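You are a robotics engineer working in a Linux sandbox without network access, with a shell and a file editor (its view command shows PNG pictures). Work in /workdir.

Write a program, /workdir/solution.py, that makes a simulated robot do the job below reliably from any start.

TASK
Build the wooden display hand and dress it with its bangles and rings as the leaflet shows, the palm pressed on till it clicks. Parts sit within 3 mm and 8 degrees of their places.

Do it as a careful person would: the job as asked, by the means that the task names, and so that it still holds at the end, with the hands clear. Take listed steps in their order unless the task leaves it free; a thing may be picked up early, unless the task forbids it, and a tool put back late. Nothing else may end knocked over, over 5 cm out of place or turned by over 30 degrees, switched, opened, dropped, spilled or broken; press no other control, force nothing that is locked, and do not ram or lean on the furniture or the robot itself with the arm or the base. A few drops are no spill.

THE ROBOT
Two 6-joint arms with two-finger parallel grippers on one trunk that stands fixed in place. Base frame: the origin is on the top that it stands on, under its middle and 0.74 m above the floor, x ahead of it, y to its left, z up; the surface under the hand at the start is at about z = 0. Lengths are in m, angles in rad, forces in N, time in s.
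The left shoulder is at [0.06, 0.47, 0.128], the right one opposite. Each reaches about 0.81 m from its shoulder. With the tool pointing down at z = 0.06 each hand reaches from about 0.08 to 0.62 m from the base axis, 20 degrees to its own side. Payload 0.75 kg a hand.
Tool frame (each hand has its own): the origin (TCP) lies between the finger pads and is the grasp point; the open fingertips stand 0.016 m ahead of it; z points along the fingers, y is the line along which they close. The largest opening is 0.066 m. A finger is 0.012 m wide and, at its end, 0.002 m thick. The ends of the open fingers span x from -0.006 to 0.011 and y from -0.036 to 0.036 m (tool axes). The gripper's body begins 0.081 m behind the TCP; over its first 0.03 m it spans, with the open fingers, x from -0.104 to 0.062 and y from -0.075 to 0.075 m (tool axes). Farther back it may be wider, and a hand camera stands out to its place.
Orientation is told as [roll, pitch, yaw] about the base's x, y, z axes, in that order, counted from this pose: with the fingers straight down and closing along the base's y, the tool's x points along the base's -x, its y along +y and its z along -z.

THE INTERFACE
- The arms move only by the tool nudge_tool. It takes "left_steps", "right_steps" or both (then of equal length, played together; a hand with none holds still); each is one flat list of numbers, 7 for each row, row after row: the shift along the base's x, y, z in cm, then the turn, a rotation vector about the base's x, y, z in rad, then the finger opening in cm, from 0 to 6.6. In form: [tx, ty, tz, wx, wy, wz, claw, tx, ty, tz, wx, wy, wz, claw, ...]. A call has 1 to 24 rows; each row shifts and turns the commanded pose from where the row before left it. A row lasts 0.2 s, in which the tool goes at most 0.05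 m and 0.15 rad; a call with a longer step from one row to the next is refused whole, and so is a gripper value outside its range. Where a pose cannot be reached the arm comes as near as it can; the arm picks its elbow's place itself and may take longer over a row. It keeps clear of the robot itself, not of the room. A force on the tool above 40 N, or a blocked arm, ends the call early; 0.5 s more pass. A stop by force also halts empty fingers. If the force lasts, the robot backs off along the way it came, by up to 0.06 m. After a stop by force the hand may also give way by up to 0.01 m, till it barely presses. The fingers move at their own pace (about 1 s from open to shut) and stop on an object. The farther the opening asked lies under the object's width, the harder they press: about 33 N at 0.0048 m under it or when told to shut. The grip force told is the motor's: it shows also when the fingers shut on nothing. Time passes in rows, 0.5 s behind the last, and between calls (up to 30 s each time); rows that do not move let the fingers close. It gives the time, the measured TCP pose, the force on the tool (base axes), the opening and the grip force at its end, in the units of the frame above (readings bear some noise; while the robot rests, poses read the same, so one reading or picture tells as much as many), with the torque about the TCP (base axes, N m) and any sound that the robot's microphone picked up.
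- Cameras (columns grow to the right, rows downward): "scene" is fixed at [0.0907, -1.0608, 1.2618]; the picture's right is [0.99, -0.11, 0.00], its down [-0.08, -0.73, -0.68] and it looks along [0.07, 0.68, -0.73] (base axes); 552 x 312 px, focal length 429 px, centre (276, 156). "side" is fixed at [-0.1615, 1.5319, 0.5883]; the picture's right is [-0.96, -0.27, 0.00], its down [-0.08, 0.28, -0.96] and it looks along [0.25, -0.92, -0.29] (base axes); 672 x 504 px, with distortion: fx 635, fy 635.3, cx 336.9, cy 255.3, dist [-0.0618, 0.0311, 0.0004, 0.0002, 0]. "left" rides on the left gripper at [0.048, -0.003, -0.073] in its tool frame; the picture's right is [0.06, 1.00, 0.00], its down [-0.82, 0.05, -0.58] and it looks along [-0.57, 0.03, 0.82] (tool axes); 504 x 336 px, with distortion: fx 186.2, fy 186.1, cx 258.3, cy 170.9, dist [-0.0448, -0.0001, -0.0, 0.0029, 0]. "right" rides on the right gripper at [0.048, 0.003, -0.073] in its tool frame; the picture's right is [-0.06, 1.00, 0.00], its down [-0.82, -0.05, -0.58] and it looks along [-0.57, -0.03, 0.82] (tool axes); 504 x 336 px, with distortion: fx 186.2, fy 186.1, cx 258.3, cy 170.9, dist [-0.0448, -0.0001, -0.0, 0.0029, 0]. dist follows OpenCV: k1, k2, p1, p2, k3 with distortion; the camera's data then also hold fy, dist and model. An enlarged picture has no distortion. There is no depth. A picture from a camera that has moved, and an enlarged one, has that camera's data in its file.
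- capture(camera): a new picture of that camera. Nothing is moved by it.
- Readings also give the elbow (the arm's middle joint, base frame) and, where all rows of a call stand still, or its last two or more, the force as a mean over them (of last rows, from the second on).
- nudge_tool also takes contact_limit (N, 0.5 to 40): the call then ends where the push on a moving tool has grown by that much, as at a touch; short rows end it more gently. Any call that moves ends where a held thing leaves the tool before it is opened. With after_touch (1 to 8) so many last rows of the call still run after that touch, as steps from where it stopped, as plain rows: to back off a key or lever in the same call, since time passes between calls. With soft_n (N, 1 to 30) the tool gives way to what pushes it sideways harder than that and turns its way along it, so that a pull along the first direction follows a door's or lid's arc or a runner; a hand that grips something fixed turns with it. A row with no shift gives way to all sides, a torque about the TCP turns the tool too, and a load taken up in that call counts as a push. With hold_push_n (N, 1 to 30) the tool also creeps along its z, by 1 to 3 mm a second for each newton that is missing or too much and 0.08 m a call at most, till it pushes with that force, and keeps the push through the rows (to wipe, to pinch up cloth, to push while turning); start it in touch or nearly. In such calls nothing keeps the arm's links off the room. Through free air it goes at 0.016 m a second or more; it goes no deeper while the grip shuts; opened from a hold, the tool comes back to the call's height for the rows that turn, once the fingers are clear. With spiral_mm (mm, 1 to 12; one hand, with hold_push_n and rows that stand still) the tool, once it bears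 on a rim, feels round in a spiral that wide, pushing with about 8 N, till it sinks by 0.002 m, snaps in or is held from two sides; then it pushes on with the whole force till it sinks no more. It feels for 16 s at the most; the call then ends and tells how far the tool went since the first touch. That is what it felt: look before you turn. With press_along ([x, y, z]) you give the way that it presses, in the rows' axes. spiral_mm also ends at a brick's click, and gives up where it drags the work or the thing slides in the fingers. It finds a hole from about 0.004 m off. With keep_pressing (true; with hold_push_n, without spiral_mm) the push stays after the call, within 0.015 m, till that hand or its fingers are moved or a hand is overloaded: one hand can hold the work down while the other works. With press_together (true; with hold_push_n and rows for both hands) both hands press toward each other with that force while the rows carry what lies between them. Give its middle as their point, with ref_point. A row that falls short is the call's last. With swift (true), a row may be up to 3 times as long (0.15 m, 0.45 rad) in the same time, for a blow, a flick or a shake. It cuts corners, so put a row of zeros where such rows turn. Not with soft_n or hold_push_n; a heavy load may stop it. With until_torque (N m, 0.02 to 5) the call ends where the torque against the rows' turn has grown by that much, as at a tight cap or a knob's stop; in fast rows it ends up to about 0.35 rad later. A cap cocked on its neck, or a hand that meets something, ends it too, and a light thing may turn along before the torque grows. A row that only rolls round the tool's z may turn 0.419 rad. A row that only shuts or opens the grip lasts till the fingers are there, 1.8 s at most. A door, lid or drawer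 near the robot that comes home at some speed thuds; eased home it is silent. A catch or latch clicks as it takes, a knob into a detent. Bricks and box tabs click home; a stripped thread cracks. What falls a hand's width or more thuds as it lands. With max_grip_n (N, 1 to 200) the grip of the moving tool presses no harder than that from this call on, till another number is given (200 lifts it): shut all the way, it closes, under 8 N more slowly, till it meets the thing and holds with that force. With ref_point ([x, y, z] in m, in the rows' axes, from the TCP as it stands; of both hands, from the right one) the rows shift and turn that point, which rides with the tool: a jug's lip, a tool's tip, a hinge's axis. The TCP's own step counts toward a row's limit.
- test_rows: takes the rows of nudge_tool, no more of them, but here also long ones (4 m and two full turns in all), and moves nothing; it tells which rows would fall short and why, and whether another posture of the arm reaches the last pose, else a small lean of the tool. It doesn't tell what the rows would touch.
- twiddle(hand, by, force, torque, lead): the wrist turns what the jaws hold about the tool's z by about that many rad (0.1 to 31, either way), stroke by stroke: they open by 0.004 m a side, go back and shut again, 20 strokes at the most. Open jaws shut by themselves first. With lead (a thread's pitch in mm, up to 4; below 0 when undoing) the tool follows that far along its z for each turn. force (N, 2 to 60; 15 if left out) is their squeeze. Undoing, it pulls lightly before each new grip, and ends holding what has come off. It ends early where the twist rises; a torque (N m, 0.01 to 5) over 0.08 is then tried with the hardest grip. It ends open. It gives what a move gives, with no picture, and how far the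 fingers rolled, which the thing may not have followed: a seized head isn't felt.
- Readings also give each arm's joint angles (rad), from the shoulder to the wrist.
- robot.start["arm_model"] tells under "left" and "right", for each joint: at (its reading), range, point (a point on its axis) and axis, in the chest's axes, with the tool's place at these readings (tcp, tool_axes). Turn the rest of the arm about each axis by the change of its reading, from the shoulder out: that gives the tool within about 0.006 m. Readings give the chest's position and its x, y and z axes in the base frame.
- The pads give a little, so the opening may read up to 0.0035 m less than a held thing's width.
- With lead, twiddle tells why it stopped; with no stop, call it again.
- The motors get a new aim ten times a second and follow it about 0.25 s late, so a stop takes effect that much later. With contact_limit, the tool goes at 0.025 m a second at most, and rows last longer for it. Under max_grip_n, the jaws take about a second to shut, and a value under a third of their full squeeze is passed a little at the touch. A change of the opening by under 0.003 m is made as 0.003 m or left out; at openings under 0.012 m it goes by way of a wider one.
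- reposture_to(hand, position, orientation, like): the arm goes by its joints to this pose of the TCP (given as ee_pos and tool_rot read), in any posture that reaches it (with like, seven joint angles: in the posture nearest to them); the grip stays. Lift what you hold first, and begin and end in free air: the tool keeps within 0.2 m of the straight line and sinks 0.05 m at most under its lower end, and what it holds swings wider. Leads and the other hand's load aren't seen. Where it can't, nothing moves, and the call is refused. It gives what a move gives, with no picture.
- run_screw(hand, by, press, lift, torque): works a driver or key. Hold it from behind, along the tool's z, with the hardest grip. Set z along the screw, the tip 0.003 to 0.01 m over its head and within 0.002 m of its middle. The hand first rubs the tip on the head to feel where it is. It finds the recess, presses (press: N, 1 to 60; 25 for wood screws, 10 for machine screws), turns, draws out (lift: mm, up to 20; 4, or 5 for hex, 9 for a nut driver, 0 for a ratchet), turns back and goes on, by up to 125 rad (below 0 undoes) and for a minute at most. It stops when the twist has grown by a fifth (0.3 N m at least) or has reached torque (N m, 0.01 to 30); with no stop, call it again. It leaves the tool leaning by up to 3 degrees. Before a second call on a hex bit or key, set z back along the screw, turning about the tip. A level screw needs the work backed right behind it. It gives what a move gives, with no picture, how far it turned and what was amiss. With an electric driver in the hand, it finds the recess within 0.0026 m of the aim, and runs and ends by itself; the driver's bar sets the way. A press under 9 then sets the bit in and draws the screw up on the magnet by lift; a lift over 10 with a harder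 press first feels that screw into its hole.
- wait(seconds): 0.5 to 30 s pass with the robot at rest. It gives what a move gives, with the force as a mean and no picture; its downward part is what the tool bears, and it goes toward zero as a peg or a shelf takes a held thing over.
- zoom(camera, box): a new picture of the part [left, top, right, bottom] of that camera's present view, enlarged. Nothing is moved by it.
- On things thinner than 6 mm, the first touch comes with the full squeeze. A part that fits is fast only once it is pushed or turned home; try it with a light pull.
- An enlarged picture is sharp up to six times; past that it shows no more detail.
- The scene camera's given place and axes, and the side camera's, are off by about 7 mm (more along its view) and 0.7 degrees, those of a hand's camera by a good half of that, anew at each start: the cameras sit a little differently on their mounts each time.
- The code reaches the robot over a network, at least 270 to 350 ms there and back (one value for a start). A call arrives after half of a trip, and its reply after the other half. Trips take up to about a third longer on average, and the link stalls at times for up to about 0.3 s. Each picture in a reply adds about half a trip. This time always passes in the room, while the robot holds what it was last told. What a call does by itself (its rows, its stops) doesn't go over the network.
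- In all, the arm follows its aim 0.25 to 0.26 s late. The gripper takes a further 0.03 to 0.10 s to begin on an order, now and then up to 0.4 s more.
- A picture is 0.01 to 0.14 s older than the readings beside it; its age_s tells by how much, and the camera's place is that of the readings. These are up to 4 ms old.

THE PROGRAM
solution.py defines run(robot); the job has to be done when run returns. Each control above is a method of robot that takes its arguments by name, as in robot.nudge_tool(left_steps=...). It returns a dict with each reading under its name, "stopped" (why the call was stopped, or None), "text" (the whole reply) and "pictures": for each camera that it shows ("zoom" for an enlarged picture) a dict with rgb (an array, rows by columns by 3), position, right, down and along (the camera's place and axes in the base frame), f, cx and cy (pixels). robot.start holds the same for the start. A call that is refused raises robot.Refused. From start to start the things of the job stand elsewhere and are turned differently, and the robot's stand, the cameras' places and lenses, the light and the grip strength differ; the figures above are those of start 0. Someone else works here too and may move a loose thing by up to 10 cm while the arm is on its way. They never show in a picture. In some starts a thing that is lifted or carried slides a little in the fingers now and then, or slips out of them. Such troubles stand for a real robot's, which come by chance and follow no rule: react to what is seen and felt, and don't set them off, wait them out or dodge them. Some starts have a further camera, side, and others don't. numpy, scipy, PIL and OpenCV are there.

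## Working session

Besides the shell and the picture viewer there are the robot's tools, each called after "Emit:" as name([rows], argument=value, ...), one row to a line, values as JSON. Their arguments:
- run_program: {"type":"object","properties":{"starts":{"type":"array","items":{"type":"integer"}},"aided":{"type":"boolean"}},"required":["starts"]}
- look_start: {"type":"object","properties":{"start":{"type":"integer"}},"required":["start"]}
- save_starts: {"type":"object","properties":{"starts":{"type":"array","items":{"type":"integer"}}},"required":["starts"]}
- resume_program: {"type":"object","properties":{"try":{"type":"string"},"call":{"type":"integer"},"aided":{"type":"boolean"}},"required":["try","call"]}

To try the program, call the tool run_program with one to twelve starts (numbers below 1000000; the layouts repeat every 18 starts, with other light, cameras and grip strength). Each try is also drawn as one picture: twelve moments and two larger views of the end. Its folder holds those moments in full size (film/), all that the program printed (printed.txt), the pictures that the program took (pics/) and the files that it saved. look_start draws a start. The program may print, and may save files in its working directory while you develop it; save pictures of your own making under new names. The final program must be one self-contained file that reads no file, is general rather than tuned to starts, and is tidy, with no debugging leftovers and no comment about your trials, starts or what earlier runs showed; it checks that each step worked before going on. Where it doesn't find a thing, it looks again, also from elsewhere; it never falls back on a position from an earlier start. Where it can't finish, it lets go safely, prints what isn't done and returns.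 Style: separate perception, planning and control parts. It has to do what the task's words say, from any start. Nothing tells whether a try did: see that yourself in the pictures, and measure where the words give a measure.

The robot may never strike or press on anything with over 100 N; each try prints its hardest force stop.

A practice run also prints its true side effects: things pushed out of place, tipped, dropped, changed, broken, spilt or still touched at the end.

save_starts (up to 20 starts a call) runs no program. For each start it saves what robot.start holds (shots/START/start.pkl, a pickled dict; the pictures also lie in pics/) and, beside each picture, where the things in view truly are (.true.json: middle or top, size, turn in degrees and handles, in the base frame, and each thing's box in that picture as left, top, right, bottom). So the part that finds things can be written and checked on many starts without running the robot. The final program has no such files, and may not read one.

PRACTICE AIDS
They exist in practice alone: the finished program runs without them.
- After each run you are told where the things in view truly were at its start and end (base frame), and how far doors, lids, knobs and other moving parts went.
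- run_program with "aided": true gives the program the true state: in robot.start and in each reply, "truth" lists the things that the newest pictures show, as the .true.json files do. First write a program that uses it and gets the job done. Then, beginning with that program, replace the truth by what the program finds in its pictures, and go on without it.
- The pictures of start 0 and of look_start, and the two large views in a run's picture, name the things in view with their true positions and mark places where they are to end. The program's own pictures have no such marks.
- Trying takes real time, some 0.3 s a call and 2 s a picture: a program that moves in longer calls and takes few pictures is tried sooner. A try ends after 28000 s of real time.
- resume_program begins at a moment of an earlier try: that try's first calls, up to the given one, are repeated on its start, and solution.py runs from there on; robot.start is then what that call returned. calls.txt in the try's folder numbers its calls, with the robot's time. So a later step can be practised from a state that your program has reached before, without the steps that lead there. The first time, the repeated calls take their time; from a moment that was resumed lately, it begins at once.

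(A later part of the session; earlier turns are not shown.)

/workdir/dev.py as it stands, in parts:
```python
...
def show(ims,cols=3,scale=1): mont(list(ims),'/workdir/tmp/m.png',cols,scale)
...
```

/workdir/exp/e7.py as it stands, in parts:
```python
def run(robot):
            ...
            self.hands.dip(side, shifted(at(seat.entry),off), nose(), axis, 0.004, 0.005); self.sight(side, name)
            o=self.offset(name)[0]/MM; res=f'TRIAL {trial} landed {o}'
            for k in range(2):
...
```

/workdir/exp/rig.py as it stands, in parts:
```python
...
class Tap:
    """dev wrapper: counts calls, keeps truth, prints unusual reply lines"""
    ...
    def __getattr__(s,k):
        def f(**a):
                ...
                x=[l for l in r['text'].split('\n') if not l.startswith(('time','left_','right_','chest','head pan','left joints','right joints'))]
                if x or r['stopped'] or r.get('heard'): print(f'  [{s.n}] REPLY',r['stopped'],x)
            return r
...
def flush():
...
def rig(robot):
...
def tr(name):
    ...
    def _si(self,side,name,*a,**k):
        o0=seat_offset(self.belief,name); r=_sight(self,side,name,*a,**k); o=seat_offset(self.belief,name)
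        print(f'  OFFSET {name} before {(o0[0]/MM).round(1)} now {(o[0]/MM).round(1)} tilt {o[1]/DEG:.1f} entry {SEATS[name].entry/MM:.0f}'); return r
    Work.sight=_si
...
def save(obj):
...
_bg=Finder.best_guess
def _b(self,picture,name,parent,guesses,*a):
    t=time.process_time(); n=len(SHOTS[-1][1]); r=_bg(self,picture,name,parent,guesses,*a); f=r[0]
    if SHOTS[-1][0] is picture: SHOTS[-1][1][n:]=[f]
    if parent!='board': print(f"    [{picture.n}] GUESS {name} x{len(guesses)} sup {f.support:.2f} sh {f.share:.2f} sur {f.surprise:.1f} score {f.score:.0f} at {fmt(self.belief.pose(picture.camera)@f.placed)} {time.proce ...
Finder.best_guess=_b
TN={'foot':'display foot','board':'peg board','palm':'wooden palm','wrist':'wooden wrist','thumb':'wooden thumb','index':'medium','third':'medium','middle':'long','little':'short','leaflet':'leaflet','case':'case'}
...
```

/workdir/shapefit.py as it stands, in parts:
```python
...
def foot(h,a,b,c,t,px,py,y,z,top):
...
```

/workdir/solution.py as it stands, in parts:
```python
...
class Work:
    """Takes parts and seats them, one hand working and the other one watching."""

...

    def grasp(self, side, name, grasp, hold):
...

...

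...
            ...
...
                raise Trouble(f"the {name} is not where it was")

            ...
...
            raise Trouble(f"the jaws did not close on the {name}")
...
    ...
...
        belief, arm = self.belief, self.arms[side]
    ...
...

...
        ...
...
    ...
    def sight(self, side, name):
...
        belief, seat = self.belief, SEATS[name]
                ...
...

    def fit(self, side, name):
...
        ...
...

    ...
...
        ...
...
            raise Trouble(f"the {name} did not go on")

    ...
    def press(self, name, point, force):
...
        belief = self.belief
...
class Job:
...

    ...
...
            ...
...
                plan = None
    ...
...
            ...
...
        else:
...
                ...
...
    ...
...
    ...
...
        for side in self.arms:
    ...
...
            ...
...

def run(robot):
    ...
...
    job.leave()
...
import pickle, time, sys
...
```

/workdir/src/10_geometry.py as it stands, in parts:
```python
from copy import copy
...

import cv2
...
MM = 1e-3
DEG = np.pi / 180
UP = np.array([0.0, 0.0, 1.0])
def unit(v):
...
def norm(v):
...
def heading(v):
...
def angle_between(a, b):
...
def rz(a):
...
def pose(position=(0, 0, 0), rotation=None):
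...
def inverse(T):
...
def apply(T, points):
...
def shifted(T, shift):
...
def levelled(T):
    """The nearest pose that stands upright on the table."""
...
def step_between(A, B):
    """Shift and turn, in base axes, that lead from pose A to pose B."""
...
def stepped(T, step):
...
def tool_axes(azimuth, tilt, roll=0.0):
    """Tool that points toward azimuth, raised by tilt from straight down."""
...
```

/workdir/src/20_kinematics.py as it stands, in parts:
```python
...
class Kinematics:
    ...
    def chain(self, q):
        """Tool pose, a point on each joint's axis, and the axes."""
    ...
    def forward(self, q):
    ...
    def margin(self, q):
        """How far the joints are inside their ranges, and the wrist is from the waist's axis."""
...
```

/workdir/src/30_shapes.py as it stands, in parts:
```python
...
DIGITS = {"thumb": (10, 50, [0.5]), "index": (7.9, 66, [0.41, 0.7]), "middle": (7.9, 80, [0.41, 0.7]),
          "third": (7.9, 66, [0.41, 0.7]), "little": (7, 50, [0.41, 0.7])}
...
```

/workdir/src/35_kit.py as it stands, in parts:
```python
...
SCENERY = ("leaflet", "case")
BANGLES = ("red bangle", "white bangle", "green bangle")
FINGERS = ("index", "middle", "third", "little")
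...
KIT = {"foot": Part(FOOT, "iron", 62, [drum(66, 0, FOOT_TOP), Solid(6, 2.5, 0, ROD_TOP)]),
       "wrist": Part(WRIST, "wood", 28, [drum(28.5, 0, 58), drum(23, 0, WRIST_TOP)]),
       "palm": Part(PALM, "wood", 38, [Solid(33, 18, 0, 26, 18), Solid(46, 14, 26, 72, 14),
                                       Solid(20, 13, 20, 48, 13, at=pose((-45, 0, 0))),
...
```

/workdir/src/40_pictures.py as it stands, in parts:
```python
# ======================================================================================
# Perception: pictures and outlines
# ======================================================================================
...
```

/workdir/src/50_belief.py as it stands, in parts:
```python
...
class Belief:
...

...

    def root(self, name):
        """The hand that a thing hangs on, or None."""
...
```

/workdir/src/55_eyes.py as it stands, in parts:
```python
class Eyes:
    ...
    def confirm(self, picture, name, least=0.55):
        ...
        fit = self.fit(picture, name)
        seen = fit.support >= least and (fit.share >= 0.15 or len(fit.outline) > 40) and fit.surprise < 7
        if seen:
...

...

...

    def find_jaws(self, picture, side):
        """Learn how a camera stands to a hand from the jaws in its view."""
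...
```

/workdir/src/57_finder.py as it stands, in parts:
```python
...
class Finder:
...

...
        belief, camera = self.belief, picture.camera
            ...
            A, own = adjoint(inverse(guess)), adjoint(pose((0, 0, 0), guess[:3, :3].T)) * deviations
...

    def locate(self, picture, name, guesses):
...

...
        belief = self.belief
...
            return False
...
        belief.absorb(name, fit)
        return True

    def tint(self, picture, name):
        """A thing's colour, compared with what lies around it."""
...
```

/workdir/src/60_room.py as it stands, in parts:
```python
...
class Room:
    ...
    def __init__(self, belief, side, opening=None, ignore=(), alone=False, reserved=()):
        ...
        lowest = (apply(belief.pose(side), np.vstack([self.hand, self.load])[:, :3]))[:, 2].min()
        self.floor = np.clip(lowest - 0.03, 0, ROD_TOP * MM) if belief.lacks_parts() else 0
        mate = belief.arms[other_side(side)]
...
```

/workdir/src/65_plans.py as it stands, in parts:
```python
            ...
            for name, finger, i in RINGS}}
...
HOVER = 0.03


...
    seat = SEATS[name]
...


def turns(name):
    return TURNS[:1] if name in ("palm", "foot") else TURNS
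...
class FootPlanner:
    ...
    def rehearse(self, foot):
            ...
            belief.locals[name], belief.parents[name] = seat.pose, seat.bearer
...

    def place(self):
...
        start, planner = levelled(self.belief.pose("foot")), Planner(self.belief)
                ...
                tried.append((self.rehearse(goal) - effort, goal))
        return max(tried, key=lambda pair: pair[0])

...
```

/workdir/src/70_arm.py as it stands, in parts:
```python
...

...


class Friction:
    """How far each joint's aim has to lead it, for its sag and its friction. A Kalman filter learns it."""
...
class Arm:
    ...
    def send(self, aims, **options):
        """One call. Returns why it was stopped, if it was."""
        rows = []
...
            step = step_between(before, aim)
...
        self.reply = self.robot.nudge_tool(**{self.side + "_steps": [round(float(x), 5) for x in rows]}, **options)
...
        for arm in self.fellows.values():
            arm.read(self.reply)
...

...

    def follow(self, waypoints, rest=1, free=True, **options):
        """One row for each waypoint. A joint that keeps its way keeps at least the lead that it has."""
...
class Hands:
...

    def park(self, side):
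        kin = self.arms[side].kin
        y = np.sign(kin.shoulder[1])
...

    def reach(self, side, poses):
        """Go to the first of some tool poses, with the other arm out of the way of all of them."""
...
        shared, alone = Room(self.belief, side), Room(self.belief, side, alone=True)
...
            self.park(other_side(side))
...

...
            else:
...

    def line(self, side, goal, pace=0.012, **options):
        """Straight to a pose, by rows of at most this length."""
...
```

```bash
cd /workdir && python3 - <<'EOF'
s=open('src/65_plans.py').read()
s=s.replace('return min(ratings) / 2 + np.mean(ratings)','return min(ratings) / 2 + np.mean(ratings) - 8 * max(0.21 - foot[0, 3], 0)')
s=s.replace('''        """Where the foot serves best, of the places that it can be slid to."""''','''        """Rating and pose of the place where the foot serves best, of those that it can be slid to."""''')
s=s.replace('return max(tried, key=lambda pair: pair[0])[1]','return max(tried, key=lambda pair: pair[0])')
s=s.replace('''def turns(name):''','''def seat_offset(belief, name):
    """Where a part's leading end is in the frame of its seat, and by how much the part leans there."""
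    seat = SEATS[name]
    T = inverse(seat.pose) @ belief.between(seat.bearer, name)
    return apply(T, seat.nose) - seat.nose, angle_between(T[:3, 2], UP)


def turns(name):''')
open('src/65_plans.py','w').write(s)

s=open('src/57_finder.py').read()
s=s.replace('def best_guess(self, picture, name, parent, guesses, deviations):','def best_guess(self, picture, name, parent, guesses, deviations, share=0.55):')
s=s.replace('''        """The best fit that starts from one of the guessed poses, and that guess."""''','''        """The best fit that starts from one of the guessed poses, and that guess. Unlikely fits count for nothing."""''')
s=s.replace('''            fits.append((Fit(picture, KIT[name].shape, view @ guess, A @ doubt @ A.T + own @ own.T, others), guess))
        return max(fits, key=lambda pair: pair[0].score if pair[0].likely() else -np.inf)
''','''            fit = Fit(picture, KIT[name].shape, view @ guess, A @ doubt @ A.T + own @ own.T, others)
            if fit.share < share or fit.surprise > 5:
                fit.support, fit.score = 0.0, -np.inf
            fits.append((fit, guess))
        return max(fits, key=lambda pair: pair[0].score)
''').replace('not fit.likely() or ','')
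s=s.replace('''    def tint(self''','''    def on_bearer(self, side, name, bearer, guesses):
        """Whether a part shows on its bearer, at its seat (the first guess) or above it."""
        belief = self.belief
        points = np.vstack([apply(belief.pose(bearer) @ T, KIT[name].skin) for T in (guesses[0], guesses[-1])])
        picture = self.eyes.picture(side, points)
        self.eyes.follow_stand(picture, bearer)
        play = spread((0.8, 0.8, 2.5), (2.5, 2.5, 2.5 if name == "palm" else 0))
        fit, guess = self.best_guess(picture, name, bearer, guesses, play, 0.25)
        if fit.support < 0.7 or (inverse(guesses[0]) @ belief.between(bearer, picture.camera) @ fit.placed)[2, 3] < -0.005:
            return False
        belief.put(name, bearer, guess, play)
        belief.absorb(name, fit)
        return True

    def tint(self''')
open('src/57_finder.py','w').write(s)
s=open('src/40_pictures.py').read()
s=s[:s.index('    def likely(')].rstrip('\n')+'\n\n\n'
open('src/40_pictures.py','w').write(s)

s=open('src/55_eyes.py').read()
s=s.replace('fit.share >= 0.15 and','(fit.share >= 0.15 or len(fit.outline) > 40) and')
a=s.index('    def look('); b=s.index('    def find_jaws')
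s=s[:a]+'''    def follow_stand(self, picture, name):
        """Find a thing and all that it rests on again; they may have given a little."""
        stand = [*self.belief.bearers(name), name]
        self.belief.loosen(stand[0], spread((0.3, 0.3, 0.05), (0.03, 0.03, 0.15)))
        self.belief.loosen(name, spread((0.15, 0.15, 0.03), 0.1))
        return [self.confirm(picture, thing) for thing in stand][-1]

    def look(self, side, name, margin=0.02, least=0.55):
        """Whether a close picture shows the thing about where it is believed."""
        picture = self.picture(side, apply(self.belief.pose(name), KIT[name].skin), margin)
        return self.confirm(picture, name, least)

'''+s[b:]
open('src/55_eyes.py','w').write(s)

s=open('src/70_arm.py').read()
s=s.replace('''    def line(self, side''','''    def park(self, side):
        kin = self.arms[side].kin
        y = np.sign(kin.shoulder[1])
        self.go(side, kin.solve(pose(kin.shoulder + (0.22, -0.02 * y, 0.15), tool_axes(-0.1 * y, 0))))

    def reach(self, side, poses):
        """Go to the first of some tool poses, with the other arm out of the way of all of them."""
        joints = [self.arms[side].kin.solve(T) for T in poses]
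        way = np.linspace(self.belief.true_joints(side), joints[0], 12)
        shared, alone = Room(self.belief, side), Room(self.belief, side, alone=True)
        if any(shared.clearance(q) < min(alone.clearance(q), 0.04) for q in (*joints, *way)):
            self.park(other_side(side))
        self.go(side, joints[0])

    def withdraw(self, side):
        """Back an empty hand out of where it is and raise it over the things on the table."""
        kin, room = self.arms[side].kin, Room(self.belief, side)
        here = self.belief.pose(side)
        if room.clearance(kin.solve(here)) < 0.012:
            ways = (here @ STAND_OFF, shifted(here, UP * 0.05))
            self.line(side, max(ways, key=lambda T: room.clearance(kin.solve(T))), 0.008, free=False)
        here = self.belief.pose(side)
        if here[2, 3] < 0.18:
            raised = kin.solve(shifted(here, UP * (0.2 - here[2, 3])))
            if kin.margin(raised) > 0 and room.clearance(raised) > 0.025:
                self.go(side, raised)
            else:
                self.park(side)

    def line(self, side''',1)
open('src/70_arm.py','w').write(s)
EOF
cat > src/75_scout.py <<'EOF'
# ======================================================================================
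# Control: looking around
# ======================================================================================


class Scout:
    """Brings the hands' cameras to where they see what has to be known."""

    def __init__(self, hands, eyes):
        self.hands, self.eyes, self.belief, self.arms = hands, eyes, eyes.belief, eyes.arms
        self.finder = Finder(self.belief, eyes)

    def view(self, target, cost, distances, short=0.1, aside=15 * DEG):
        """Bring an empty hand's camera to see a point. Returns its side, or None if neither can."""
        belief = self.belief
        for side, arm in sorted(self.arms.items(), key=lambda item: norm(item[1].kin.shoulder - target)):
            mount = belief.locals[side + " camera"]
            joints = Room(belief, side, OPEN, alone=True).viewpoint(belief.true_joints(side), mount, target, cost,
                                                                    distances, short, aside)
            if joints is None or belief.resting_on(side):
                continue
            goal, arm.claw = arm.kin.forward(joints), OPEN
            if not Room(belief, side).sees((goal @ mount)[:3, 3], target, short):
                self.hands.park(other_side(side))
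            self.hands.reach(side, [goal])
            return side
        return None

    def views(self, target, rise, count, short=0.05):
        """Yields the side that sees a point, from a new direction each time."""
        used = []
        for _ in range(count):
            side = self.view(target, lambda way: 3 * abs(way[2] - rise) + sum(3 * max(way @ u, 0) ** 4 for u in used),
                             (0.24, 0.3, 0.38), short)
            if side:
                used.append(unit(self.belief.pose(side + " camera")[:3, 3] - target))
                yield side

    def watch(self, side, point, axis, poses):
        """Bring the other hand's camera to see a point from the side, across the working hand's own view."""
        belief, mate = self.belief, other_side(side)
        own = unit(np.cross(axis, np.cross(belief.pose(side + " camera")[:3, 3] - point, axis)))
        room = Room(belief, mate, OPEN, reserved=[self.arms[side].kin.solve(T) for T in poses])
        joints = room.viewpoint(belief.true_joints(mate), belief.locals[mate + " camera"], point,
                                lambda way: 2.5 * (way @ own) ** 2 + 2 * abs(way @ axis - 0.35))
        if joints is None:
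            raise Trouble("there is no free view of the work")
        self.arms[mate].claw = OPEN
        self.hands.go(mate, joints)

    def scan(self, side):
        self.finder.scan(side, Room(self.belief, side))

    def search(self, around):
        """Look over the table, from a point outward, until no part is missing."""
        for rise, distances in ((0.92, (0.38, 0.44)), (0.75, (0.34, 0.4)), (0.98, (0.28, 0.34))):
            while self.belief.lacks_parts() and (target := self.finder.next_target(around)) is not None:
                if side := self.view(target, lambda way: 4 * abs(way[2] - rise), distances, aside=9 * DEG):
                    self.scan(side)
            if not self.belief.lacks_parts():
                return
            self.finder.start_over()
            self.belief.unsettle()
        raise Trouble("not found: " + ", ".join(name for name in self.belief.missing if name not in SCENERY))

    def find_leaflet(self):
        self.finder.miss("leaflet")
        for y in (0.22, 0.4, 0.0, -0.25):
            if "leaflet" in self.belief:
                return
            if side := self.view(np.array([0.52, y, 0.1]), lambda way: 6 * norm(way - (-0.6, 0, 0.8)), (0.5, 0.56), 0.25):
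                self.scan(side)

    def read_board(self):
        for front, rise in ((-1, 0.6), (1, 0.65), (-1, 0.8), (1, 0.45), (-1, 0.45)):
            best = self.belief.pose("board")[:3, :3] @ (0, front * np.sqrt(1 - rise ** 2), rise)
            side = self.view(self.belief.middle("board") + UP * 0.03, lambda way: 4 * norm(way - best), (0.32, 0.38))
            if side and self.finder.read_board(side):
                return side
            if front > 0:
                self.find_anew("board")
        raise Trouble("the fingers and rings on the board could not be told apart")

    def survey(self):
        """Find everything. The thumb comes last, when the fingers that it resembles are known."""
        for side in self.arms:
            self.scan(side)
        self.search(np.array([0.25, 0, 0]))
        self.finder.sort_bangles()
        self.find_leaflet()
        side = self.read_board()
        self.finder.miss("thumb")
        self.scan(side)
        self.search(self.belief.middle("board"))

    def find_anew(self, name):
        around = self.belief.middle(name) * (1, 1, 0)
        self.finder.miss(name)
        self.search(around)

    def still_there(self, name):
        return any(self.eyes.look(side, name, least=0.7)
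                   for side in self.views(self.belief.middle(name), 0.7, 2, KIT[name].shape.radius + 0.02))

    def on_bearer(self, name, sides=()):
        """Whether a part is on its bearer, as the given cameras or else new views show."""
        seat = SEATS[name]
        guesses = [seat.lifted(height) for height in np.arange(0, seat.entry, 0.007)]
        middle = apply(self.belief.pose(seat.bearer) @ seat.pose, KIT[name].shape.middle)
        return any(self.finder.on_bearer(side, name, seat.bearer, guesses)
                   for side in chain(sides, self.views(middle, 0.4, 2, 0.065)))


EOF
cat > src/80_work.py <<'EOF'
# ======================================================================================
# Control: the steps of the work
# ======================================================================================


class Work:
    """Takes parts and seats them, one hand working and the other one watching."""

    def __init__(self, scout):
        self.scout, self.hands, self.eyes = scout, scout.hands, scout.eyes
        self.arms, self.belief = scout.arms, scout.belief
        self.planner = Planner(self.belief)

    def grasp(self, side, name, grasp, hold):
        belief, arm = self.belief, self.arms[side]

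        def at(back):
            return belief.pose(name) @ hold @ pose(-UP * back)

        def look(margin, drift):
            belief.loosen([*belief.bearers(name), name][0], spread((drift, drift, 0.1), (0, 0, drift / 3)))
            if not self.eyes.look(side, name, margin):
                raise Trouble(f"the {name} is not where it was")

        arm.claw = max(grasp.opening, 0.045)
        self.planner.failed.append(at(0))
        self.hands.reach(side, [at(0) @ grasp.back, at(0)])
        look(0.02, 1.5)
        arm.claw = grasp.opening
        self.hands.line(side, at(0) @ grasp.back @ pose(UP * 0.031))
        look(0.012, 0.5)
        axis = belief.pose(side)[:3, 2]
        self.hands.settle(side, at(0) @ grasp.back @ pose(UP * 0.039), TIP, axis, 0.8 * MM, 3 * MM)
        self.hands.line(side, at(0), 0.004, free=False)
        if name != "palm":
            self.hands.settle(side, at(0), TIP, axis, MM, MM, 4)
        arm.grip(0, max_grip_n=grasp.squeeze)
        if not -0.004 < arm.opening - grasp.width < 0.002:
            arm.grip(grasp.opening)
            raise Trouble(f"the jaws did not close on the {name}")
        self.planner.failed.pop()

    def let_go(self, side, by=0.008, back=STAND_OFF):
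        self.arms[side].grip(self.arms[side].opening + by)
        self.hands.line(side, self.belief.pose(side) @ back, 0.008)

    def slide(self, side, grasp, way, relief):
        """Slide the foot by its rod, taking some of its weight."""
        belief, arm = self.belief, self.arms[side]
        self.grasp(side, "foot", grasp, grasp.pose)
        hold = inverse(way[0]) @ belief.pose(side)
        try:
            arm.bear(relief)
            arm.travel([self.hands.reading(side, arm.kin.solve(T @ hold)) for T in way], 0.35, free=False)
        finally:
            arm.bear(0)
            belief.put("foot", None, levelled(belief.pose(side) @ inverse(hold)), spread((4, 4, 0.3), (0.2, 0.2, 5)))
            self.let_go(side, 0.03, grasp.back)

    def take(self, side, name, grasp, hold):
        self.grasp(side, name, grasp, hold)
        self.belief.hang(name, side, spread(1.2, 2.5), TIP)
        if self.entered(name):
            return
        self.hands.shift(side, UP * 0.024, 0.004, rest=0, free=False)
        self.hands.shift(side, UP * 0.035)
        self.feel(side, name)
        self.eyes.look(side, name)

    def feel(self, side, name):
        if not self.arms[side].holds():
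            raise Trouble(f"the {name} has slipped out of the jaws")

    def lay_down(self, side, name):
        """Lay a held part on a free spot of the table."""
        if self.entered(name):
            self.hands.shift(side, self.seat_axis(name) * (SEATS[name].entry + HOVER - self.height(name)), 0.004, free=False)
        goal = self.planner.laying(side, name)
        if goal is None:
            raise Trouble(f"there is no room to lay the {name} down")
        self.hands.reach(side, [shifted(goal, UP * 0.05), goal])
        self.hands.line(side, goal, 0.004, free=False)
        self.belief.hang(name, None, spread((4, 4, 2), 4))
        self.let_go(side)

    def seat_axis(self, name):
        return (self.belief.pose(SEATS[name].bearer) @ SEATS[name].pose)[:3, 2]

    def height(self, name):
        return seat_offset(self.belief, name)[0][2]

    def aside(self, name):
        return norm(seat_offset(self.belief, name)[0][:2])

    def entered(self, name):
        return -0.005 < self.height(name) < SEATS[name].entry - 0.0025 and self.aside(name) < (0.01 if name in BANGLES else 0.005)

    def sight(self, side, name):
        """Look at a held part and its bearer with both cameras; if need be, allow for a slip of either."""
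        belief, seat = self.belief, SEATS[name]
        self.feel(side, name)
        belief.loosen(name, spread(0.5, 0.7), TIP)
        for slip in (2, 5, 0):
            mouth = apply(belief.pose(seat.bearer) @ seat.lifted(seat.entry), seat.nose)
            points = np.vstack([apply(belief.pose(name), KIT[name].skin), mouth, mouth - UP * 0.02])
            part = stand = False
            for camera in (other_side(side), side):
                picture = self.eyes.picture(camera, points, 0.015)
                stand |= self.eyes.follow_stand(picture, "wrist" if name == "palm" else seat.bearer)
                part |= self.eyes.confirm(picture, name)
            if part and (stand or self.entered(name)):
                return
            if part:
                belief.loosen("foot", spread((slip, slip, 0.2), (0.1, 0.1, slip)))
            else:
                belief.loosen(name, spread(slip, 1.5 * slip), TIP)
        raise Trouble(f"the {seat.bearer if part else name} could not be made out")

    def fit(self, side, name):
        """Carry a held part to its bearer, thread it on, lower it and let go."""
        belief, seat, hands = self.belief, SEATS[name], self.hands
        if self.entered(name):
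            turn = pose((0, 0, 0), rz(heading((inverse(seat.pose) @ belief.between(seat.bearer, name))[:3, 0])))
        elif (turn := self.planner.seating(side, name, belief.between(name, side), self.arms[side].opening, 0.0)[1]) is None:
            raise Trouble(f"the {name} cannot be seated as it is held")

        def at(height):
            return belief.pose(seat.bearer) @ seat.lifted(height) @ turn @ belief.between(name, side)

        mouth = belief.pose(seat.bearer) @ seat.lifted(seat.entry) @ pose(seat.nose)
        poses = [at(seat.entry + HOVER), at(seat.release), at(seat.release) @ STAND_OFF]
        if not self.entered(name):
            hands.reach(side, poses)
        self.scout.watch(side, mouth[:3, 3], mouth[:3, 2], poses)
        belief.loosen(name, spread(1.5, 2), TIP)
        self.sight(side, name)
        self.thread(side, name, at, mouth[:3, :3])
        self.lower(side, name, at)
        belief.hang(name, seat.bearer, spread(1.5, 2))
        self.let_go(side)

    def thread(self, side, name, at, axes):
        """Dip the part's leading end onto its bearer until the cameras show that it has gone on."""
        seat, hands = SEATS[name], self.hands
        for attempt in range(7):
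            if self.entered(name):
                return
            hands.line(side, at(seat.entry + 0.007), 0.003 if attempt else 0.006, free=not attempt)
            self.sight(side, name)
            hands.dip(side, at(seat.entry), apply(self.belief.between(side, name), seat.nose), axes[:, 2], 0.004, 0.0055)
            self.sight(side, name)
            if not self.entered(name) and self.aside(name) < 0.0023:
                hands.wiggle(side, axes)
                self.sight(side, name)
        if not self.entered(name):
            raise Trouble(f"the {name} did not go on")

    def lower(self, side, name, at):
        release, stalls = SEATS[name].release, 0
        while (height := self.height(name)) > release + 0.001 and stalls < 2:
            self.hands.line(side, at(height - 0.025 if height > release + 0.03 else release - 0.002), 0.0035, free=False)
            self.sight(side, name)
            stalls += self.height(name) > height - 0.0015

    def press(self, name, point, force):
        """Push on a point of a part with the shut fingertips, until it clicks or with this force."""
        belief = self.belief
        if (choice := self.planner.pressing(name, point)) is None:
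            raise Trouble(f"no hand can press on the {name}")
        side, hold = choice
        arm, axis = self.arms[side], belief.pose(name)[:3, 2]

        def at(height):
            return belief.pose(name) @ shifted(hold, UP * height)

        arm.claw = 0.04
        self.hands.reach(side, [at(0.04), at(0)])
        self.eyes.look(side, name)
        arm.grip(0, max_grip_n=200)
        self.hands.line(side, at(0.006), 0.006)
        self.hands.settle(side, at(0.005), TIP, axis, MM, 2.5 * MM)
        start, clicks = arm.aim, arm.clicks
        for depth in np.arange(0.012, 0.012 + force / 700, 0.005):
            stopped = arm.send([shifted(start, -axis * d) for d in (depth - 0.0025, depth)])
            if arm.clicks > clicks or stopped or arm.force @ axis > force + 4:
                break
        arm.send([stepped(arm.aim, step_between(arm.aim, start) * share) for share in np.linspace(0.2, 1, 5)])
        self.hands.line(side, at(0.045), 0.008)
        arm.claw = OPEN


EOF
cat > src/90_job.py <<'EOF'
# ======================================================================================
# Control: the job
# ======================================================================================


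class Job:
    """The leaflet's steps in their order, each one checked and, if need be, done again."""

    def __init__(self, robot):
        self.arms = {}
        for side in ("left", "right"):
            self.arms[side] = Arm(robot, side, self.arms)
        self.troubles = (Trouble, robot.Refused)
        self.belief = Belief(self.arms)
        self.hands, self.eyes = Hands(self.arms, self.belief), Eyes(robot, self.arms, self.belief)
        self.scout = Scout(self.hands, self.eyes)
        self.work = Work(self.scout)
        self.done, self.clicked = [], False
        for side in self.arms:
            self.eyes.find_jaws(Picture(robot.start["pictures"][side], side + " camera"), side)

    def run(self):
        for side in self.arms:
            self.hands.shift(side, UP * 0.05, 0.03)
            self.hands.park(side)
        self.scout.survey()
        self.stand_foot()
        for name in SEATS:
            self.mount(name)
        self.review()

    def stand_foot(self):
        """Slide and turn the foot to where the arms reach all of the seats."""
        planner, plan = FootPlanner(self.belief), None
        for attempt in range(6):
            rating, goal = plan = plan or planner.place()
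            if planner.rehearse(levelled(self.belief.pose("foot"))) >= rating or not (stroke := planner.stroke(goal)):
                return
            try:
                self.work.slide(*stroke, min(8 + attempt, 11))
            except self.troubles as trouble:
                print(f"Moving the foot: {trouble}.")
                plan = None
            self.hands.withdraw(stroke[0])
            if not self.belief.resting_on("foot") or not self.scout.still_there("foot"):
                self.scout.find_anew("foot")

    def home(self, name):
        shift, lean = seat_offset(self.belief, name)
        return (self.belief.parents[name] == SEATS[name].bearer and shift[2] < 2.3 * MM and lean < 7 * DEG
                and (name != "palm" or self.clicked))

    def mount(self, name):
        source = self.belief.parents[name], self.belief.locals[name]
        unsure, tries_held = False, 0
        for _ in range(9):
            try:
                if unsure:
                    self.recover(name, *source)
                if self.home(name):
                    break
                tries_held = tries_held + 1 if self.belief.root(name) else 0
                if tries_held == 2:
                    self.work.lay_down(self.belief.root(name), name)
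                else:
                    unsure = not self.advance(name)
            except self.troubles as trouble:
                print(f"Fitting the {name}: {trouble}.")
                unsure = True
        else:
            raise Trouble(f"the {name} could not be fitted")
        self.done.append(name)

    def advance(self, name):
        """Do what a part needs next. Returns whether it is then seen on its bearer."""
        belief, work = self.belief, self.work
        clicks = sum(arm.clicks for arm in self.arms.values())
        try:
            if belief.parents[name] == SEATS[name].bearer and name in PRESS_POINTS:
                work.press(name, PRESS_POINTS[name], 33 if name == "palm" else 12)
                return self.scout.on_bearer(name)
            side = belief.root(name)
            if not side:
                if name == "palm" and not work.planner.fetching(name)[1]:
                    self.stand_foot()
                if not (choice := work.planner.fetching(name)[1]):
                    raise Trouble(f"no hand can both take and seat the {name}")
                side = choice[0]
                work.take(side, name, *choice[1:])
            work.fit(side, name)
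            return self.scout.on_bearer(name, [other_side(side)])
        finally:
            self.clicked |= name == "palm" and sum(arm.clicks for arm in self.arms.values()) > clicks

    def recover(self, name, source, place):
        """Bring the hands clear and find out where a part has got to."""
        belief, scout = self.belief, self.scout
        if side := belief.root(name):
            self.arms[side].grip(0)
            if self.arms[side].holds():
                if not self.work.entered(name):
                    self.hands.shift(side, UP * 0.03, 0.005, free=False)
                belief.loosen(name, spread(2, 3), TIP)
                return
            belief.hang(name, None, spread(0, 0))
            self.arms[side].grip(0.03)
        for side in self.arms:
            self.hands.withdraw(side)
        last = belief.middle(name)
        if self.work.aside(name) < 0.03 and scout.on_bearer(name):
            return
        if source and not scout.still_there(source):
            scout.find_anew(source)
        belief.put(name, source, place, spread((1, 1, 1), 2) if source else spread((4, 4, 0.5), (0.5, 0.5, 4)))
        if not scout.still_there(name):
            scout.finder.miss(name)
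            scout.search(last * (1, 1, 0))

    def review(self):
        """Look the finished hand over, and fit again what has come out of place."""
        for side in self.arms:
            self.hands.park(side)
        doubtful = list(self.done)
        for side in self.scout.views(self.belief.middle("palm"), 0.35, 3, 0.09):
            doubtful = [name for name in doubtful if not (self.eyes.look(side, name) and self.home(name))]
            if not doubtful:
                return
        for name in doubtful:
            if not (self.scout.on_bearer(name) and self.home(name)):
                self.done.remove(name)
                self.recover(name, SEATS[name].bearer, SEATS[name].pose)
                self.mount(name)

    def leave(self):
        """Lay down what is still held and bring the hands clear."""
        for side in sorted(self.arms, key=lambda side: not self.belief.resting_on(side)):
            try:
                for name in self.belief.resting_on(side):
                    self.work.lay_down(side, name)
                self.hands.withdraw(side)
                self.hands.park(side)
            except self.troubles as trouble:
                print(f"Clearing the {side} hand: {trouble}.")


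def run(robot):
    job = Job(robot)
    try:
        job.run()
    except job.troubles as trouble:
        print(f"Stopping: {trouble}.")
    job.leave()
    left = [name for name in SEATS if name not in job.done]
    print("Not done: " + ", ".join(left) + "." if left else "The display hand is built and dressed.")
EOF
python3 - <<'EOF'
s=open('/workdir/src/10_geometry.py').read()
s=s.replace('from copy import copy\n','from copy import copy\nfrom itertools import chain\n')
open('/workdir/src/10_geometry.py','w').write(s)
s=open('/workdir/src/50_belief.py').read()
s=s.replace('''    def root(self''','''    def lacks_parts(self):
        return any(name not in SCENERY for name in self.missing)

    def root(self''')
open('/workdir/src/50_belief.py','w').write(s)
s=open('/workdir/src/60_room.py').read()
s=s.replace('set(belief.missing) - set(SCENERY)','belief.lacks_parts()')
open('/workdir/src/60_room.py','w').write(s)
s=open('/workdir/src/65_plans.py').read()
s=s.replace('HOVER = 0.03\n','''PRESS_POINTS = {"palm": np.array([-5, 0, 92]) * MM, **{name: UP * size[1] * MM for name, size in DIGITS.items()}}
HOVER = 0.03
''')
open('/workdir/src/65_plans.py','w').write(s)
s=open('/workdir/src/70_arm.py').read()
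a=s.index('    def relax('); b=s.index('    def follow(')
s=s[:a]+'''    def bear(self, load):
        """Stay in place and pull upward with about this force."""
        still = np.zeros(6)
        before = self.friction.lead(self.joints, still)
        self.friction.load = load
        ways = np.sign(self.friction.lead(self.joints, still) - before) / 2
        self.send([self.kin.forward(self.joints + self.friction.lead(self.joints, ways))] * 2)

'''+s[b:]
# split long steps inside send
s=s.replace('''        rows = []
        for aim in aims:
            step = step_between(self.aim, aim)
            rows += [*(step[:3] * 100), *step[3:], self.claw * 100]
            self.aim = aim
        self.reply = self.robot.nudge_tool(**{self.side + "_steps": [round(float(x), 5) for x in rows]}, **options)
''','''        rows = []
        for before, aim in zip([self.aim, *aims], aims):
            step = step_between(before, aim)
            n = rows_for(step)
            rows += [*(step[:3] * 100 / n), *(step[3:] / n), self.claw * 100] * n
        self.reply = self.robot.nudge_tool(**{self.side + "_steps": [round(float(x), 5) for x in rows]}, **options)
        self.aim = aims[-1]
''').replace('n = int(max(norm(step[:3]) / 0.049, norm(step[3:]) / 0.148)) + 1','n = rows_for(step)')
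s=s.replace('''class Friction:''','''def rows_for(step):
    return int(max(norm(step[:3]) / 0.049, norm(step[3:]) / 0.148)) + 1


class Friction:''')
open('/workdir/src/70_arm.py','w').write(s)
s=open('/workdir/exp/rig.py').read()
s=s.replace('self.offset(name)','seat_offset(self.belief,name)').replace('{(o[1][:2]/DEG).round(1)}','{o[1]/DEG:.1f}')
s=s.replace('def _b(self,picture,name,parent,guesses,*a):','def _b(self,picture,name,parent,guesses,*a):').replace('''    print(f"    [{picture.n}] GUESS''','''    if parent!='board': print(f"    [{picture.n}] GUESS''')
s=s.replace("if x or r['stopped']: print","if x or r['stopped'] or r.get('heard'): print")
open('/workdir/exp/rig.py','w').write(s)
EOF
cat > exp/full.py <<'EOF'
import builtins, traceback
_mount=Job.mount; _slide=Work.slide; _survey=Scout.survey; _run=run; SAID=[]
def _m(self,name):
    print('=====',name); save(self); _mount(self,name); o=seat_offset(self.belief,name)
    print('DONE',name,o[0]/MM,round(o[1]/DEG,1),'TRUE',TAP[0].truth and tr(TN.get(name,name.split()[-1])))
def _sl(self,side,grasp,way,relief):
    f=lambda T:f"{(T[:2,3]*1e3).round()} {heading(T[:3,0])/DEG:.0f}"
    print('SLIDE',side,f(way[0]),'->',f(way[-1]),'tilt %.0f'%(angle_between(grasp.pose[:3,2],-UP)/DEG),relief); _slide(self,side,grasp,way,relief); print('SLID',f(self.belief.pose('foot')))
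def _su(self):
    _survey(self); print('SURVEYED',TAP[0].n,[f"{n} {(self.belief.middle(n)[:2]*1e3).round()} {heading(self.belief.pose(n)[:3,0])/DEG:.0f}" for n in self.belief.things() if not self.belief.parents[n]],sorted(round(float(v),2) for v in self.finder.redness.values()),[int(self.belief.locals[n][0,3]*1e3) for n in (*FINGERS,'gold ring','silver ring','blue ring')])
Job.mount=_m; Work.slide=_sl; Scout.survey=_su
Job.__getstate__=lambda s:{k:v for k,v in vars(s).items() if k!='troubles'}
LOG=open('log.txt','w')
def print(*a,**k):
    builtins.print(*a,file=LOG,flush=True)
    if isinstance(a[0],str) and a[0].startswith(('Fitting','Moving','Stopping','Clearing','Not done','The display','CRASH')): builtins.print(f'[{TAP[0].n}]',a[0][:150])
def run(robot):
    TAP[0]=Tap(robot)
    try: _run(TAP[0])
    except Exception as e: print(traceback.format_exc()); print('CRASH '+repr(e))
    finally: flush(); pickle.dump(MOVES,open('moves.pkl','wb'))
EOF
./build.sh exp/rig.py exp/full.py; python3 t9.py 8 | cut -c1-100
```

```text
Traceback (most recent call last):
  File "/workdir/t9.py", line 18, in <module>
    F=FP.place(); out=f"{s}: {f(B.pose('foot'))} -> {f(F)} {time.time()-t:.0f}s "
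                                                     ~^^^
  File "/workdir/t9.py", line 17, in <lambda>
    B,E=world(s); P=Planner(B); FP=FootPlanner(B); t=time.time(); f=lambda T:f"{(T[:2,3]*100).round().astype(int)} {heading(T[:3,0])/DEG:.0f}"
                                                                                 ~^^^^^^
TypeError: tuple indices must be integers or slices, not tuple
```

Emit:
run_program(starts=[1,4,5,9,13,15])

```text
start 1: the program ran to its end; ended at 48 s after 14 calls; force stops 0; side effects: none; picture: runs/019_start1/film.png
truly, at the start (base frame, m): display foot middle [0.351, 0.036, 0.06], turned 15.0 degrees; wooden wrist middle [0.184, -0.035, 0.038], turned -27.0 degrees; resin bangle middle [0.181, -0.344, 0.008], turned 95.0 degrees; resin bangle middle [0.182, -0.195, 0.008], turned -2.0 degrees; resin bangle middle [0.566, -0.181, 0.008], turned -139.0 degrees; wooden thumb middle [0.396, 0.196, 0.032], turned 31.0 degrees; medium wooden finger middle [0.275, 0.348, 0.049], turned -73.0 degrees; long wooden finger middle [0.3, 0.266, 0.056], turned -73.0 degrees; medium wooden finger middle [0.325, 0.183, 0.049], turned -73.0 degrees; short wooden finger middle [0.288, 0.307, 0.041], turned -73.0 degrees; band ring middle [0.244, 0.249, 0.023], turned -73.0 degrees; band ring middle [0.264, 0.182, 0.023], turned -73.0 degrees; band ring middle [0.223, 0.316, 0.023], turned -73.0 degrees; wooden palm middle [0.381, -0.104, 0.015], turned -14.0 degrees; necklace case middle [0.66, -0.44, 0.053], turned -87.0 degrees; leaflet middle [0.584, 0.372, 0.133], turned -97.0 degrees
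truly, at the end (base frame, m): display foot middle [0.351, 0.036, 0.06], turned 15.0 degrees; wooden wrist middle [0.184, -0.035, 0.038], turned -27.0 degrees; resin bangle middle [0.181, -0.344, 0.008], turned 95.0 degrees; resin bangle middle [0.182, -0.195, 0.008], turned -2.0 degrees; resin bangle middle [0.566, -0.181, 0.008], turned -139.0 degrees; wooden thumb middle [0.396, 0.196, 0.032], turned 31.0 degrees; medium wooden finger middle [0.275, 0.348, 0.049], turned -73.0 degrees; long wooden finger middle [0.3, 0.266, 0.056], turned -73.0 degrees; medium wooden finger middle [0.325, 0.183, 0.049], turned -73.0 degrees; short wooden finger middle [0.288, 0.307, 0.041], turned -73.0 degrees; band ring middle [0.244, 0.249, 0.023], turned -73.0 degrees; band ring middle [0.264, 0.182, 0.023], turned -73.0 degrees; band ring middle [0.223, 0.316, 0.023], turned -73.0 degrees; wooden palm middle [0.381, -0.104, 0.015], turned -14.0 degrees; peg board middle [0.268, 0.256, 0.012], turned -73.0 degrees; leaflet middle [0.584, 0.372, 0.133], turned -97.0 degrees
[12] Stopping: not found: foot, wrist, green bangle.
[14] Not done: wrist, red bangle, white bangle, green bangle, palm, thumb, index, middle, third, little, gold ring, silver ring, blue ring.

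start 4: the program ran to its end; ended at 92 s after 20 calls; force stops 0; side effects: none; picture: runs/019_start4/film.png
truly, at the start (base frame, m): display foot middle [0.284, 0.135, 0.06], turned 26.0 degrees; wooden wrist middle [0.054, -0.096, 0.038], turned -174.0 degrees; resin bangle middle [0.239, -0.295, 0.008], turned 58.0 degrees; resin bangle middle [0.375, -0.046, 0.008], turned 154.0 degrees; resin bangle middle [0.5, -0.198, 0.008], turned 145.0 degrees; wooden thumb middle [0.345, 0.472, 0.032], turned 150.0 degrees; medium wooden finger middle [0.278, 0.473, 0.049], turned -87.0 degrees; long wooden finger middle [0.283, 0.387, 0.056], turned -87.0 degrees; medium wooden finger middle [0.288, 0.301, 0.049], turned -87.0 degrees; short wooden finger middle [0.281, 0.43, 0.041], turned -87.0 degrees; band ring middle [0.224, 0.384, 0.023], turned -87.0 degrees; band ring middle [0.228, 0.314, 0.023], turned -87.0 degrees; band ring middle [0.22, 0.454, 0.023], turned -87.0 degrees; wooden palm middle [0.076, -0.208, 0.015], turned -11.0 degrees; peg board middle [0.249, 0.385, 0.012], turned -87.0 degrees; leaflet middle [0.632, 0.41, 0.133], turned -91.0 degrees
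truly, at the end (base frame, m): display foot middle [0.284, 0.135, 0.06], turned 26.0 degrees; wooden wrist middle [0.054, -0.096, 0.038], turned -174.0 degrees; resin bangle middle [0.239, -0.295, 0.008], turned 58.0 degrees; resin bangle middle [0.375, -0.046, 0.008], turned 154.0 degrees; resin bangle middle [0.5, -0.198, 0.008], turned 145.0 degrees; wooden thumb middle [0.345, 0.472, 0.032], turned 150.0 degrees; medium wooden finger middle [0.278, 0.473, 0.049], turned -87.0 degrees; long wooden finger middle [0.283, 0.387, 0.056], turned -87.0 degrees; medium wooden finger middle [0.288, 0.301, 0.049], turned -87.0 degrees; short wooden finger middle [0.281, 0.43, 0.041], turned -87.0 degrees; band ring middle [0.224, 0.384, 0.023], turned -87.0 degrees; band ring middle [0.228, 0.314, 0.023], turned -87.0 degrees; band ring middle [0.22, 0.454, 0.023], turned -87.0 degrees; wooden palm middle [0.076, -0.208, 0.015], turned -11.0 degrees; peg board middle [0.249, 0.385, 0.012], turned -87.0 degrees; leaflet middle [0.632, 0.41, 0.133], turned -91.0 degrees
[18] Stopping: not found: palm, wrist, green bangle.
[20] Not done: wrist, red bangle, white bangle, green bangle, palm, thumb, index, middle, third, little, gold ring, silver ring, blue ring.

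start 5: the program ran to its end; ended at 59 s after 18 calls; force stops 0; side effects: none; picture: runs/019_start5/film.png
truly, at the start (base frame, m): display foot middle [0.185, -0.065, 0.06], turned 97.0 degrees; wooden wrist middle [0.234, -0.205, 0.038], turned -51.0 degrees; resin bangle middle [0.052, -0.318, 0.008], turned 128.0 degrees; resin bangle middle [0.245, -0.323, 0.008], turned -88.0 degrees; resin bangle middle [0.389, -0.204, 0.008], turned 6.0 degrees; wooden thumb middle [0.325, 0.06, 0.032], turned -42.0 degrees; medium wooden finger middle [0.171, 0.287, 0.049], turned -76.0 degrees; long wooden finger middle [0.192, 0.203, 0.056], turned -76.0 degrees; medium wooden finger middle [0.214, 0.12, 0.049], turned -76.0 degrees; short wooden finger middle [0.181, 0.245, 0.041], turned -76.0 degrees; band ring middle [0.135, 0.189, 0.023], turned -76.0 degrees; band ring middle [0.152, 0.121, 0.023], turned -76.0 degrees; band ring middle [0.117, 0.256, 0.023], turned -76.0 degrees; wooden palm middle [0.011, -0.127, 0.015], turned 22.0 degrees; leaflet middle [0.518, 0.241, 0.133], turned -98.0 degrees; peg board middle [0.16, 0.195, 0.012], turned -76.0 degrees
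truly, at the end (base frame, m): display foot middle [0.185, -0.065, 0.06], turned 97.0 degrees; wooden wrist middle [0.234, -0.205, 0.038], turned -51.0 degrees; resin bangle middle [0.052, -0.318, 0.008], turned 128.0 degrees; resin bangle middle [0.245, -0.323, 0.008], turned -88.0 degrees; resin bangle middle [0.389, -0.204, 0.008], turned 6.0 degrees; wooden thumb middle [0.325, 0.06, 0.032], turned -42.0 degrees; medium wooden finger middle [0.171, 0.287, 0.049], turned -76.0 degrees; long wooden finger middle [0.192, 0.203, 0.056], turned -76.0 degrees; medium wooden finger middle [0.214, 0.12, 0.049], turned -76.0 degrees; short wooden finger middle [0.181, 0.245, 0.041], turned -76.0 degrees; band ring middle [0.135, 0.189, 0.023], turned -76.0 degrees; band ring middle [0.152, 0.121, 0.023], turned -76.0 degrees; band ring middle [0.117, 0.256, 0.023], turned -76.0 degrees; wooden palm middle [0.011, -0.127, 0.015], turned 22.0 degrees; leaflet middle [0.518, 0.241, 0.133], turned -98.0 degrees; necklace case middle [0.56, -0.54, 0.053], turned -87.0 degrees
[16] Stopping: not found: foot, board, palm, white bangle, green bangle.
[18] Not done: wrist, red bangle, white bangle, green bangle, palm, thumb, index, middle, third, little, gold ring, silver ring, blue ring.

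start 9: the program ran to its end; ended at 51 s after 14 calls; force stops 0; side effects: none; picture: runs/019_start9/film.png
truly, at the start (base frame, m): display foot middle [0.442, -0.006, 0.06], turned 18.0 degrees; wooden wrist middle [0.122, -0.28, 0.038], turned -91.0 degrees; resin bangle middle [0.248, -0.396, 0.008], turned 40.0 degrees; resin bangle middle [0.282, -0.238, 0.008], turned 174.0 degrees; resin bangle middle [0.476, -0.311, 0.008], turned 141.0 degrees; wooden thumb middle [0.385, 0.131, 0.032], turned 44.0 degrees; medium wooden finger middle [0.284, 0.339, 0.049], turned -92.0 degrees; long wooden finger middle [0.281, 0.253, 0.056], turned -92.0 degrees; medium wooden finger middle [0.278, 0.167, 0.049], turned -92.0 degrees; short wooden finger middle [0.282, 0.296, 0.041], turned -92.0 degrees; band ring middle [0.222, 0.255, 0.023], turned -92.0 degrees; band ring middle [0.22, 0.185, 0.023], turned -92.0 degrees; band ring middle [0.224, 0.325, 0.023], turned -92.0 degrees; wooden palm middle [0.256, -0.032, 0.015], turned 45.0 degrees; leaflet middle [0.537, 0.369, 0.133], turned -89.0 degrees; peg board middle [0.247, 0.254, 0.012], turned -92.0 degrees
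truly, at the end (base frame, m): display foot middle [0.442, -0.006, 0.06], turned 18.0 degrees; wooden wrist middle [0.122, -0.28, 0.038], turned -91.0 degrees; resin bangle middle [0.248, -0.396, 0.008], turned 40.0 degrees; resin bangle middle [0.282, -0.238, 0.008], turned 174.0 degrees; resin bangle middle [0.476, -0.311, 0.008], turned 141.0 degrees; wooden thumb middle [0.385, 0.131, 0.032], turned 44.0 degrees; medium wooden finger middle [0.284, 0.339, 0.049], turned -92.0 degrees; long wooden finger middle [0.281, 0.253, 0.056], turned -92.0 degrees; medium wooden finger middle [0.278, 0.167, 0.049], turned -92.0 degrees; short wooden finger middle [0.282, 0.296, 0.041], turned -92.0 degrees; band ring middle [0.222, 0.255, 0.023], turned -92.0 degrees; band ring middle [0.22, 0.185, 0.023], turned -92.0 degrees; band ring middle [0.224, 0.325, 0.023], turned -92.0 degrees; wooden palm middle [0.256, -0.032, 0.015], turned 45.0 degrees; leaflet middle [0.537, 0.369, 0.133], turned -89.0 degrees; peg board middle [0.247, 0.254, 0.012], turned -92.0 degrees
[12] Stopping: not found: foot, wrist, green bangle.
[14] Not done: wrist, red bangle, white bangle, green bangle, palm, thumb, index, middle, third, little, gold ring, silver ring, blue ring.

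start 13: the program ran to its end; ended at 51 s after 14 calls; force stops 0; side effects: none; picture: runs/019_start13/film.png
truly, at the start (base frame, m): display foot middle [0.219, -0.151, 0.06], turned 1.0 degrees; wooden wrist middle [0.404, -0.333, 0.038], turned 21.0 degrees; resin bangle middle [0.286, -0.348, 0.008], turned 167.0 degrees; resin bangle middle [0.426, -0.04, 0.008], turned 63.0 degrees; resin bangle middle [0.413, -0.438, 0.008], turned 59.0 degrees; wooden thumb middle [0.256, 0.3, 0.009], turned 168.0 degrees; medium wooden finger middle [0.24, 0.243, 0.049], turned -102.0 degrees; long wooden finger middle [0.222, 0.159, 0.056], turned -102.0 degrees; medium wooden finger middle [0.205, 0.074, 0.049], turned -102.0 degrees; short wooden finger middle [0.231, 0.201, 0.041], turned -102.0 degrees; band ring middle [0.165, 0.17, 0.023], turned -102.0 degrees; band ring middle [0.151, 0.102, 0.023], turned -102.0 degrees; band ring middle [0.179, 0.239, 0.023], turned -102.0 degrees; wooden palm middle [0.437, -0.21, 0.015], turned -169.0 degrees; leaflet middle [0.566, 0.247, 0.133], turned -80.0 degrees; peg board middle [0.19, 0.165, 0.012], turned -102.0 degrees
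truly, at the end (base frame, m): display foot middle [0.219, -0.151, 0.06], turned 1.0 degrees; wooden wrist middle [0.404, -0.333, 0.038], turned 21.0 degrees; resin bangle middle [0.286, -0.348, 0.008], turned 167.0 degrees; resin bangle middle [0.426, -0.04, 0.008], turned 63.0 degrees; resin bangle middle [0.413, -0.438, 0.008], turned 59.0 degrees; wooden thumb middle [0.256, 0.3, 0.009], turned 168.0 degrees; medium wooden finger middle [0.24, 0.243, 0.049], turned -102.0 degrees; long wooden finger middle [0.222, 0.159, 0.056], turned -102.0 degrees; medium wooden finger middle [0.205, 0.074, 0.049], turned -102.0 degrees; short wooden finger middle [0.231, 0.201, 0.041], turned -102.0 degrees; band ring middle [0.165, 0.17, 0.023], turned -102.0 degrees; band ring middle [0.151, 0.102, 0.023], turned -102.0 degrees; band ring middle [0.179, 0.239, 0.023], turned -102.0 degrees; wooden palm middle [0.437, -0.21, 0.015], turned -169.0 degrees; peg board middle [0.19, 0.165, 0.012], turned -102.0 degrees; leaflet middle [0.566, 0.247, 0.133], turned -80.0 degrees
[12] Stopping: not found: palm.
[14] Not done: wrist, red bangle, white bangle, green bangle, palm, thumb, index, middle, third, little, gold ring, silver ring, blue ring.

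start 15: the program ran to its end; ended at 53 s after 17 calls; force stops 0; side effects: none; picture: runs/019_start15/film.png
truly, at the start (base frame, m): display foot middle [0.156, 0.036, 0.06], turned 7.0 degrees; wooden wrist middle [0.285, 0.17, 0.038], turned -175.0 degrees; resin bangle middle [0.174, -0.244, 0.008], turned 64.0 degrees; resin bangle middle [0.359, 0.009, 0.008], turned -169.0 degrees; resin bangle middle [0.433, -0.194, 0.008], turned -103.0 degrees; wooden thumb middle [0.311, 0.406, 0.032], turned 49.0 degrees; medium wooden finger middle [0.198, 0.351, 0.049], turned -87.0 degrees; long wooden finger middle [0.203, 0.265, 0.056], turned -87.0 degrees; medium wooden finger middle [0.207, 0.18, 0.049], turned -87.0 degrees; short wooden finger middle [0.2, 0.308, 0.041], turned -87.0 degrees; band ring middle [0.144, 0.262, 0.023], turned -87.0 degrees; band ring middle [0.147, 0.192, 0.023], turned -87.0 degrees; band ring middle [0.14, 0.332, 0.023], turned -87.0 degrees; wooden palm middle [0.298, -0.152, 0.015], turned 92.0 degrees; necklace case middle [0.56, -0.44, 0.053], turned -87.0 degrees; necklace case middle [0.56, -0.44, 0.018], turned -94.0 degrees
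truly, at the end (base frame, m): display foot middle [0.156, 0.036, 0.06], turned 7.0 degrees; wooden wrist middle [0.285, 0.17, 0.038], turned -175.0 degrees; resin bangle middle [0.174, -0.244, 0.008], turned 64.0 degrees; resin bangle middle [0.359, 0.009, 0.008], turned -169.0 degrees; resin bangle middle [0.433, -0.194, 0.008], turned -103.0 degrees; wooden thumb middle [0.311, 0.406, 0.032], turned 49.0 degrees; medium wooden finger middle [0.198, 0.351, 0.049], turned -87.0 degrees; long wooden finger middle [0.203, 0.265, 0.056], turned -87.0 degrees; medium wooden finger middle [0.207, 0.18, 0.049], turned -87.0 degrees; short wooden finger middle [0.2, 0.308, 0.041], turned -87.0 degrees; band ring middle [0.144, 0.262, 0.023], turned -87.0 degrees; band ring middle [0.147, 0.192, 0.023], turned -87.0 degrees; band ring middle [0.14, 0.332, 0.023], turned -87.0 degrees; wooden palm middle [0.298, -0.152, 0.015], turned 92.0 degrees; leaflet middle [0.508, 0.328, 0.133], turned -97.0 degrees; peg board middle [0.169, 0.264, 0.012], turned -87.0 degrees
[15] Stopping: not found: foot, board, white bangle, green bangle.
[17] Not done: wrist, red bangle, white bangle, green bangle, palm, thumb, index, middle, third, little, gold ring, silver ring, blue ring.
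```

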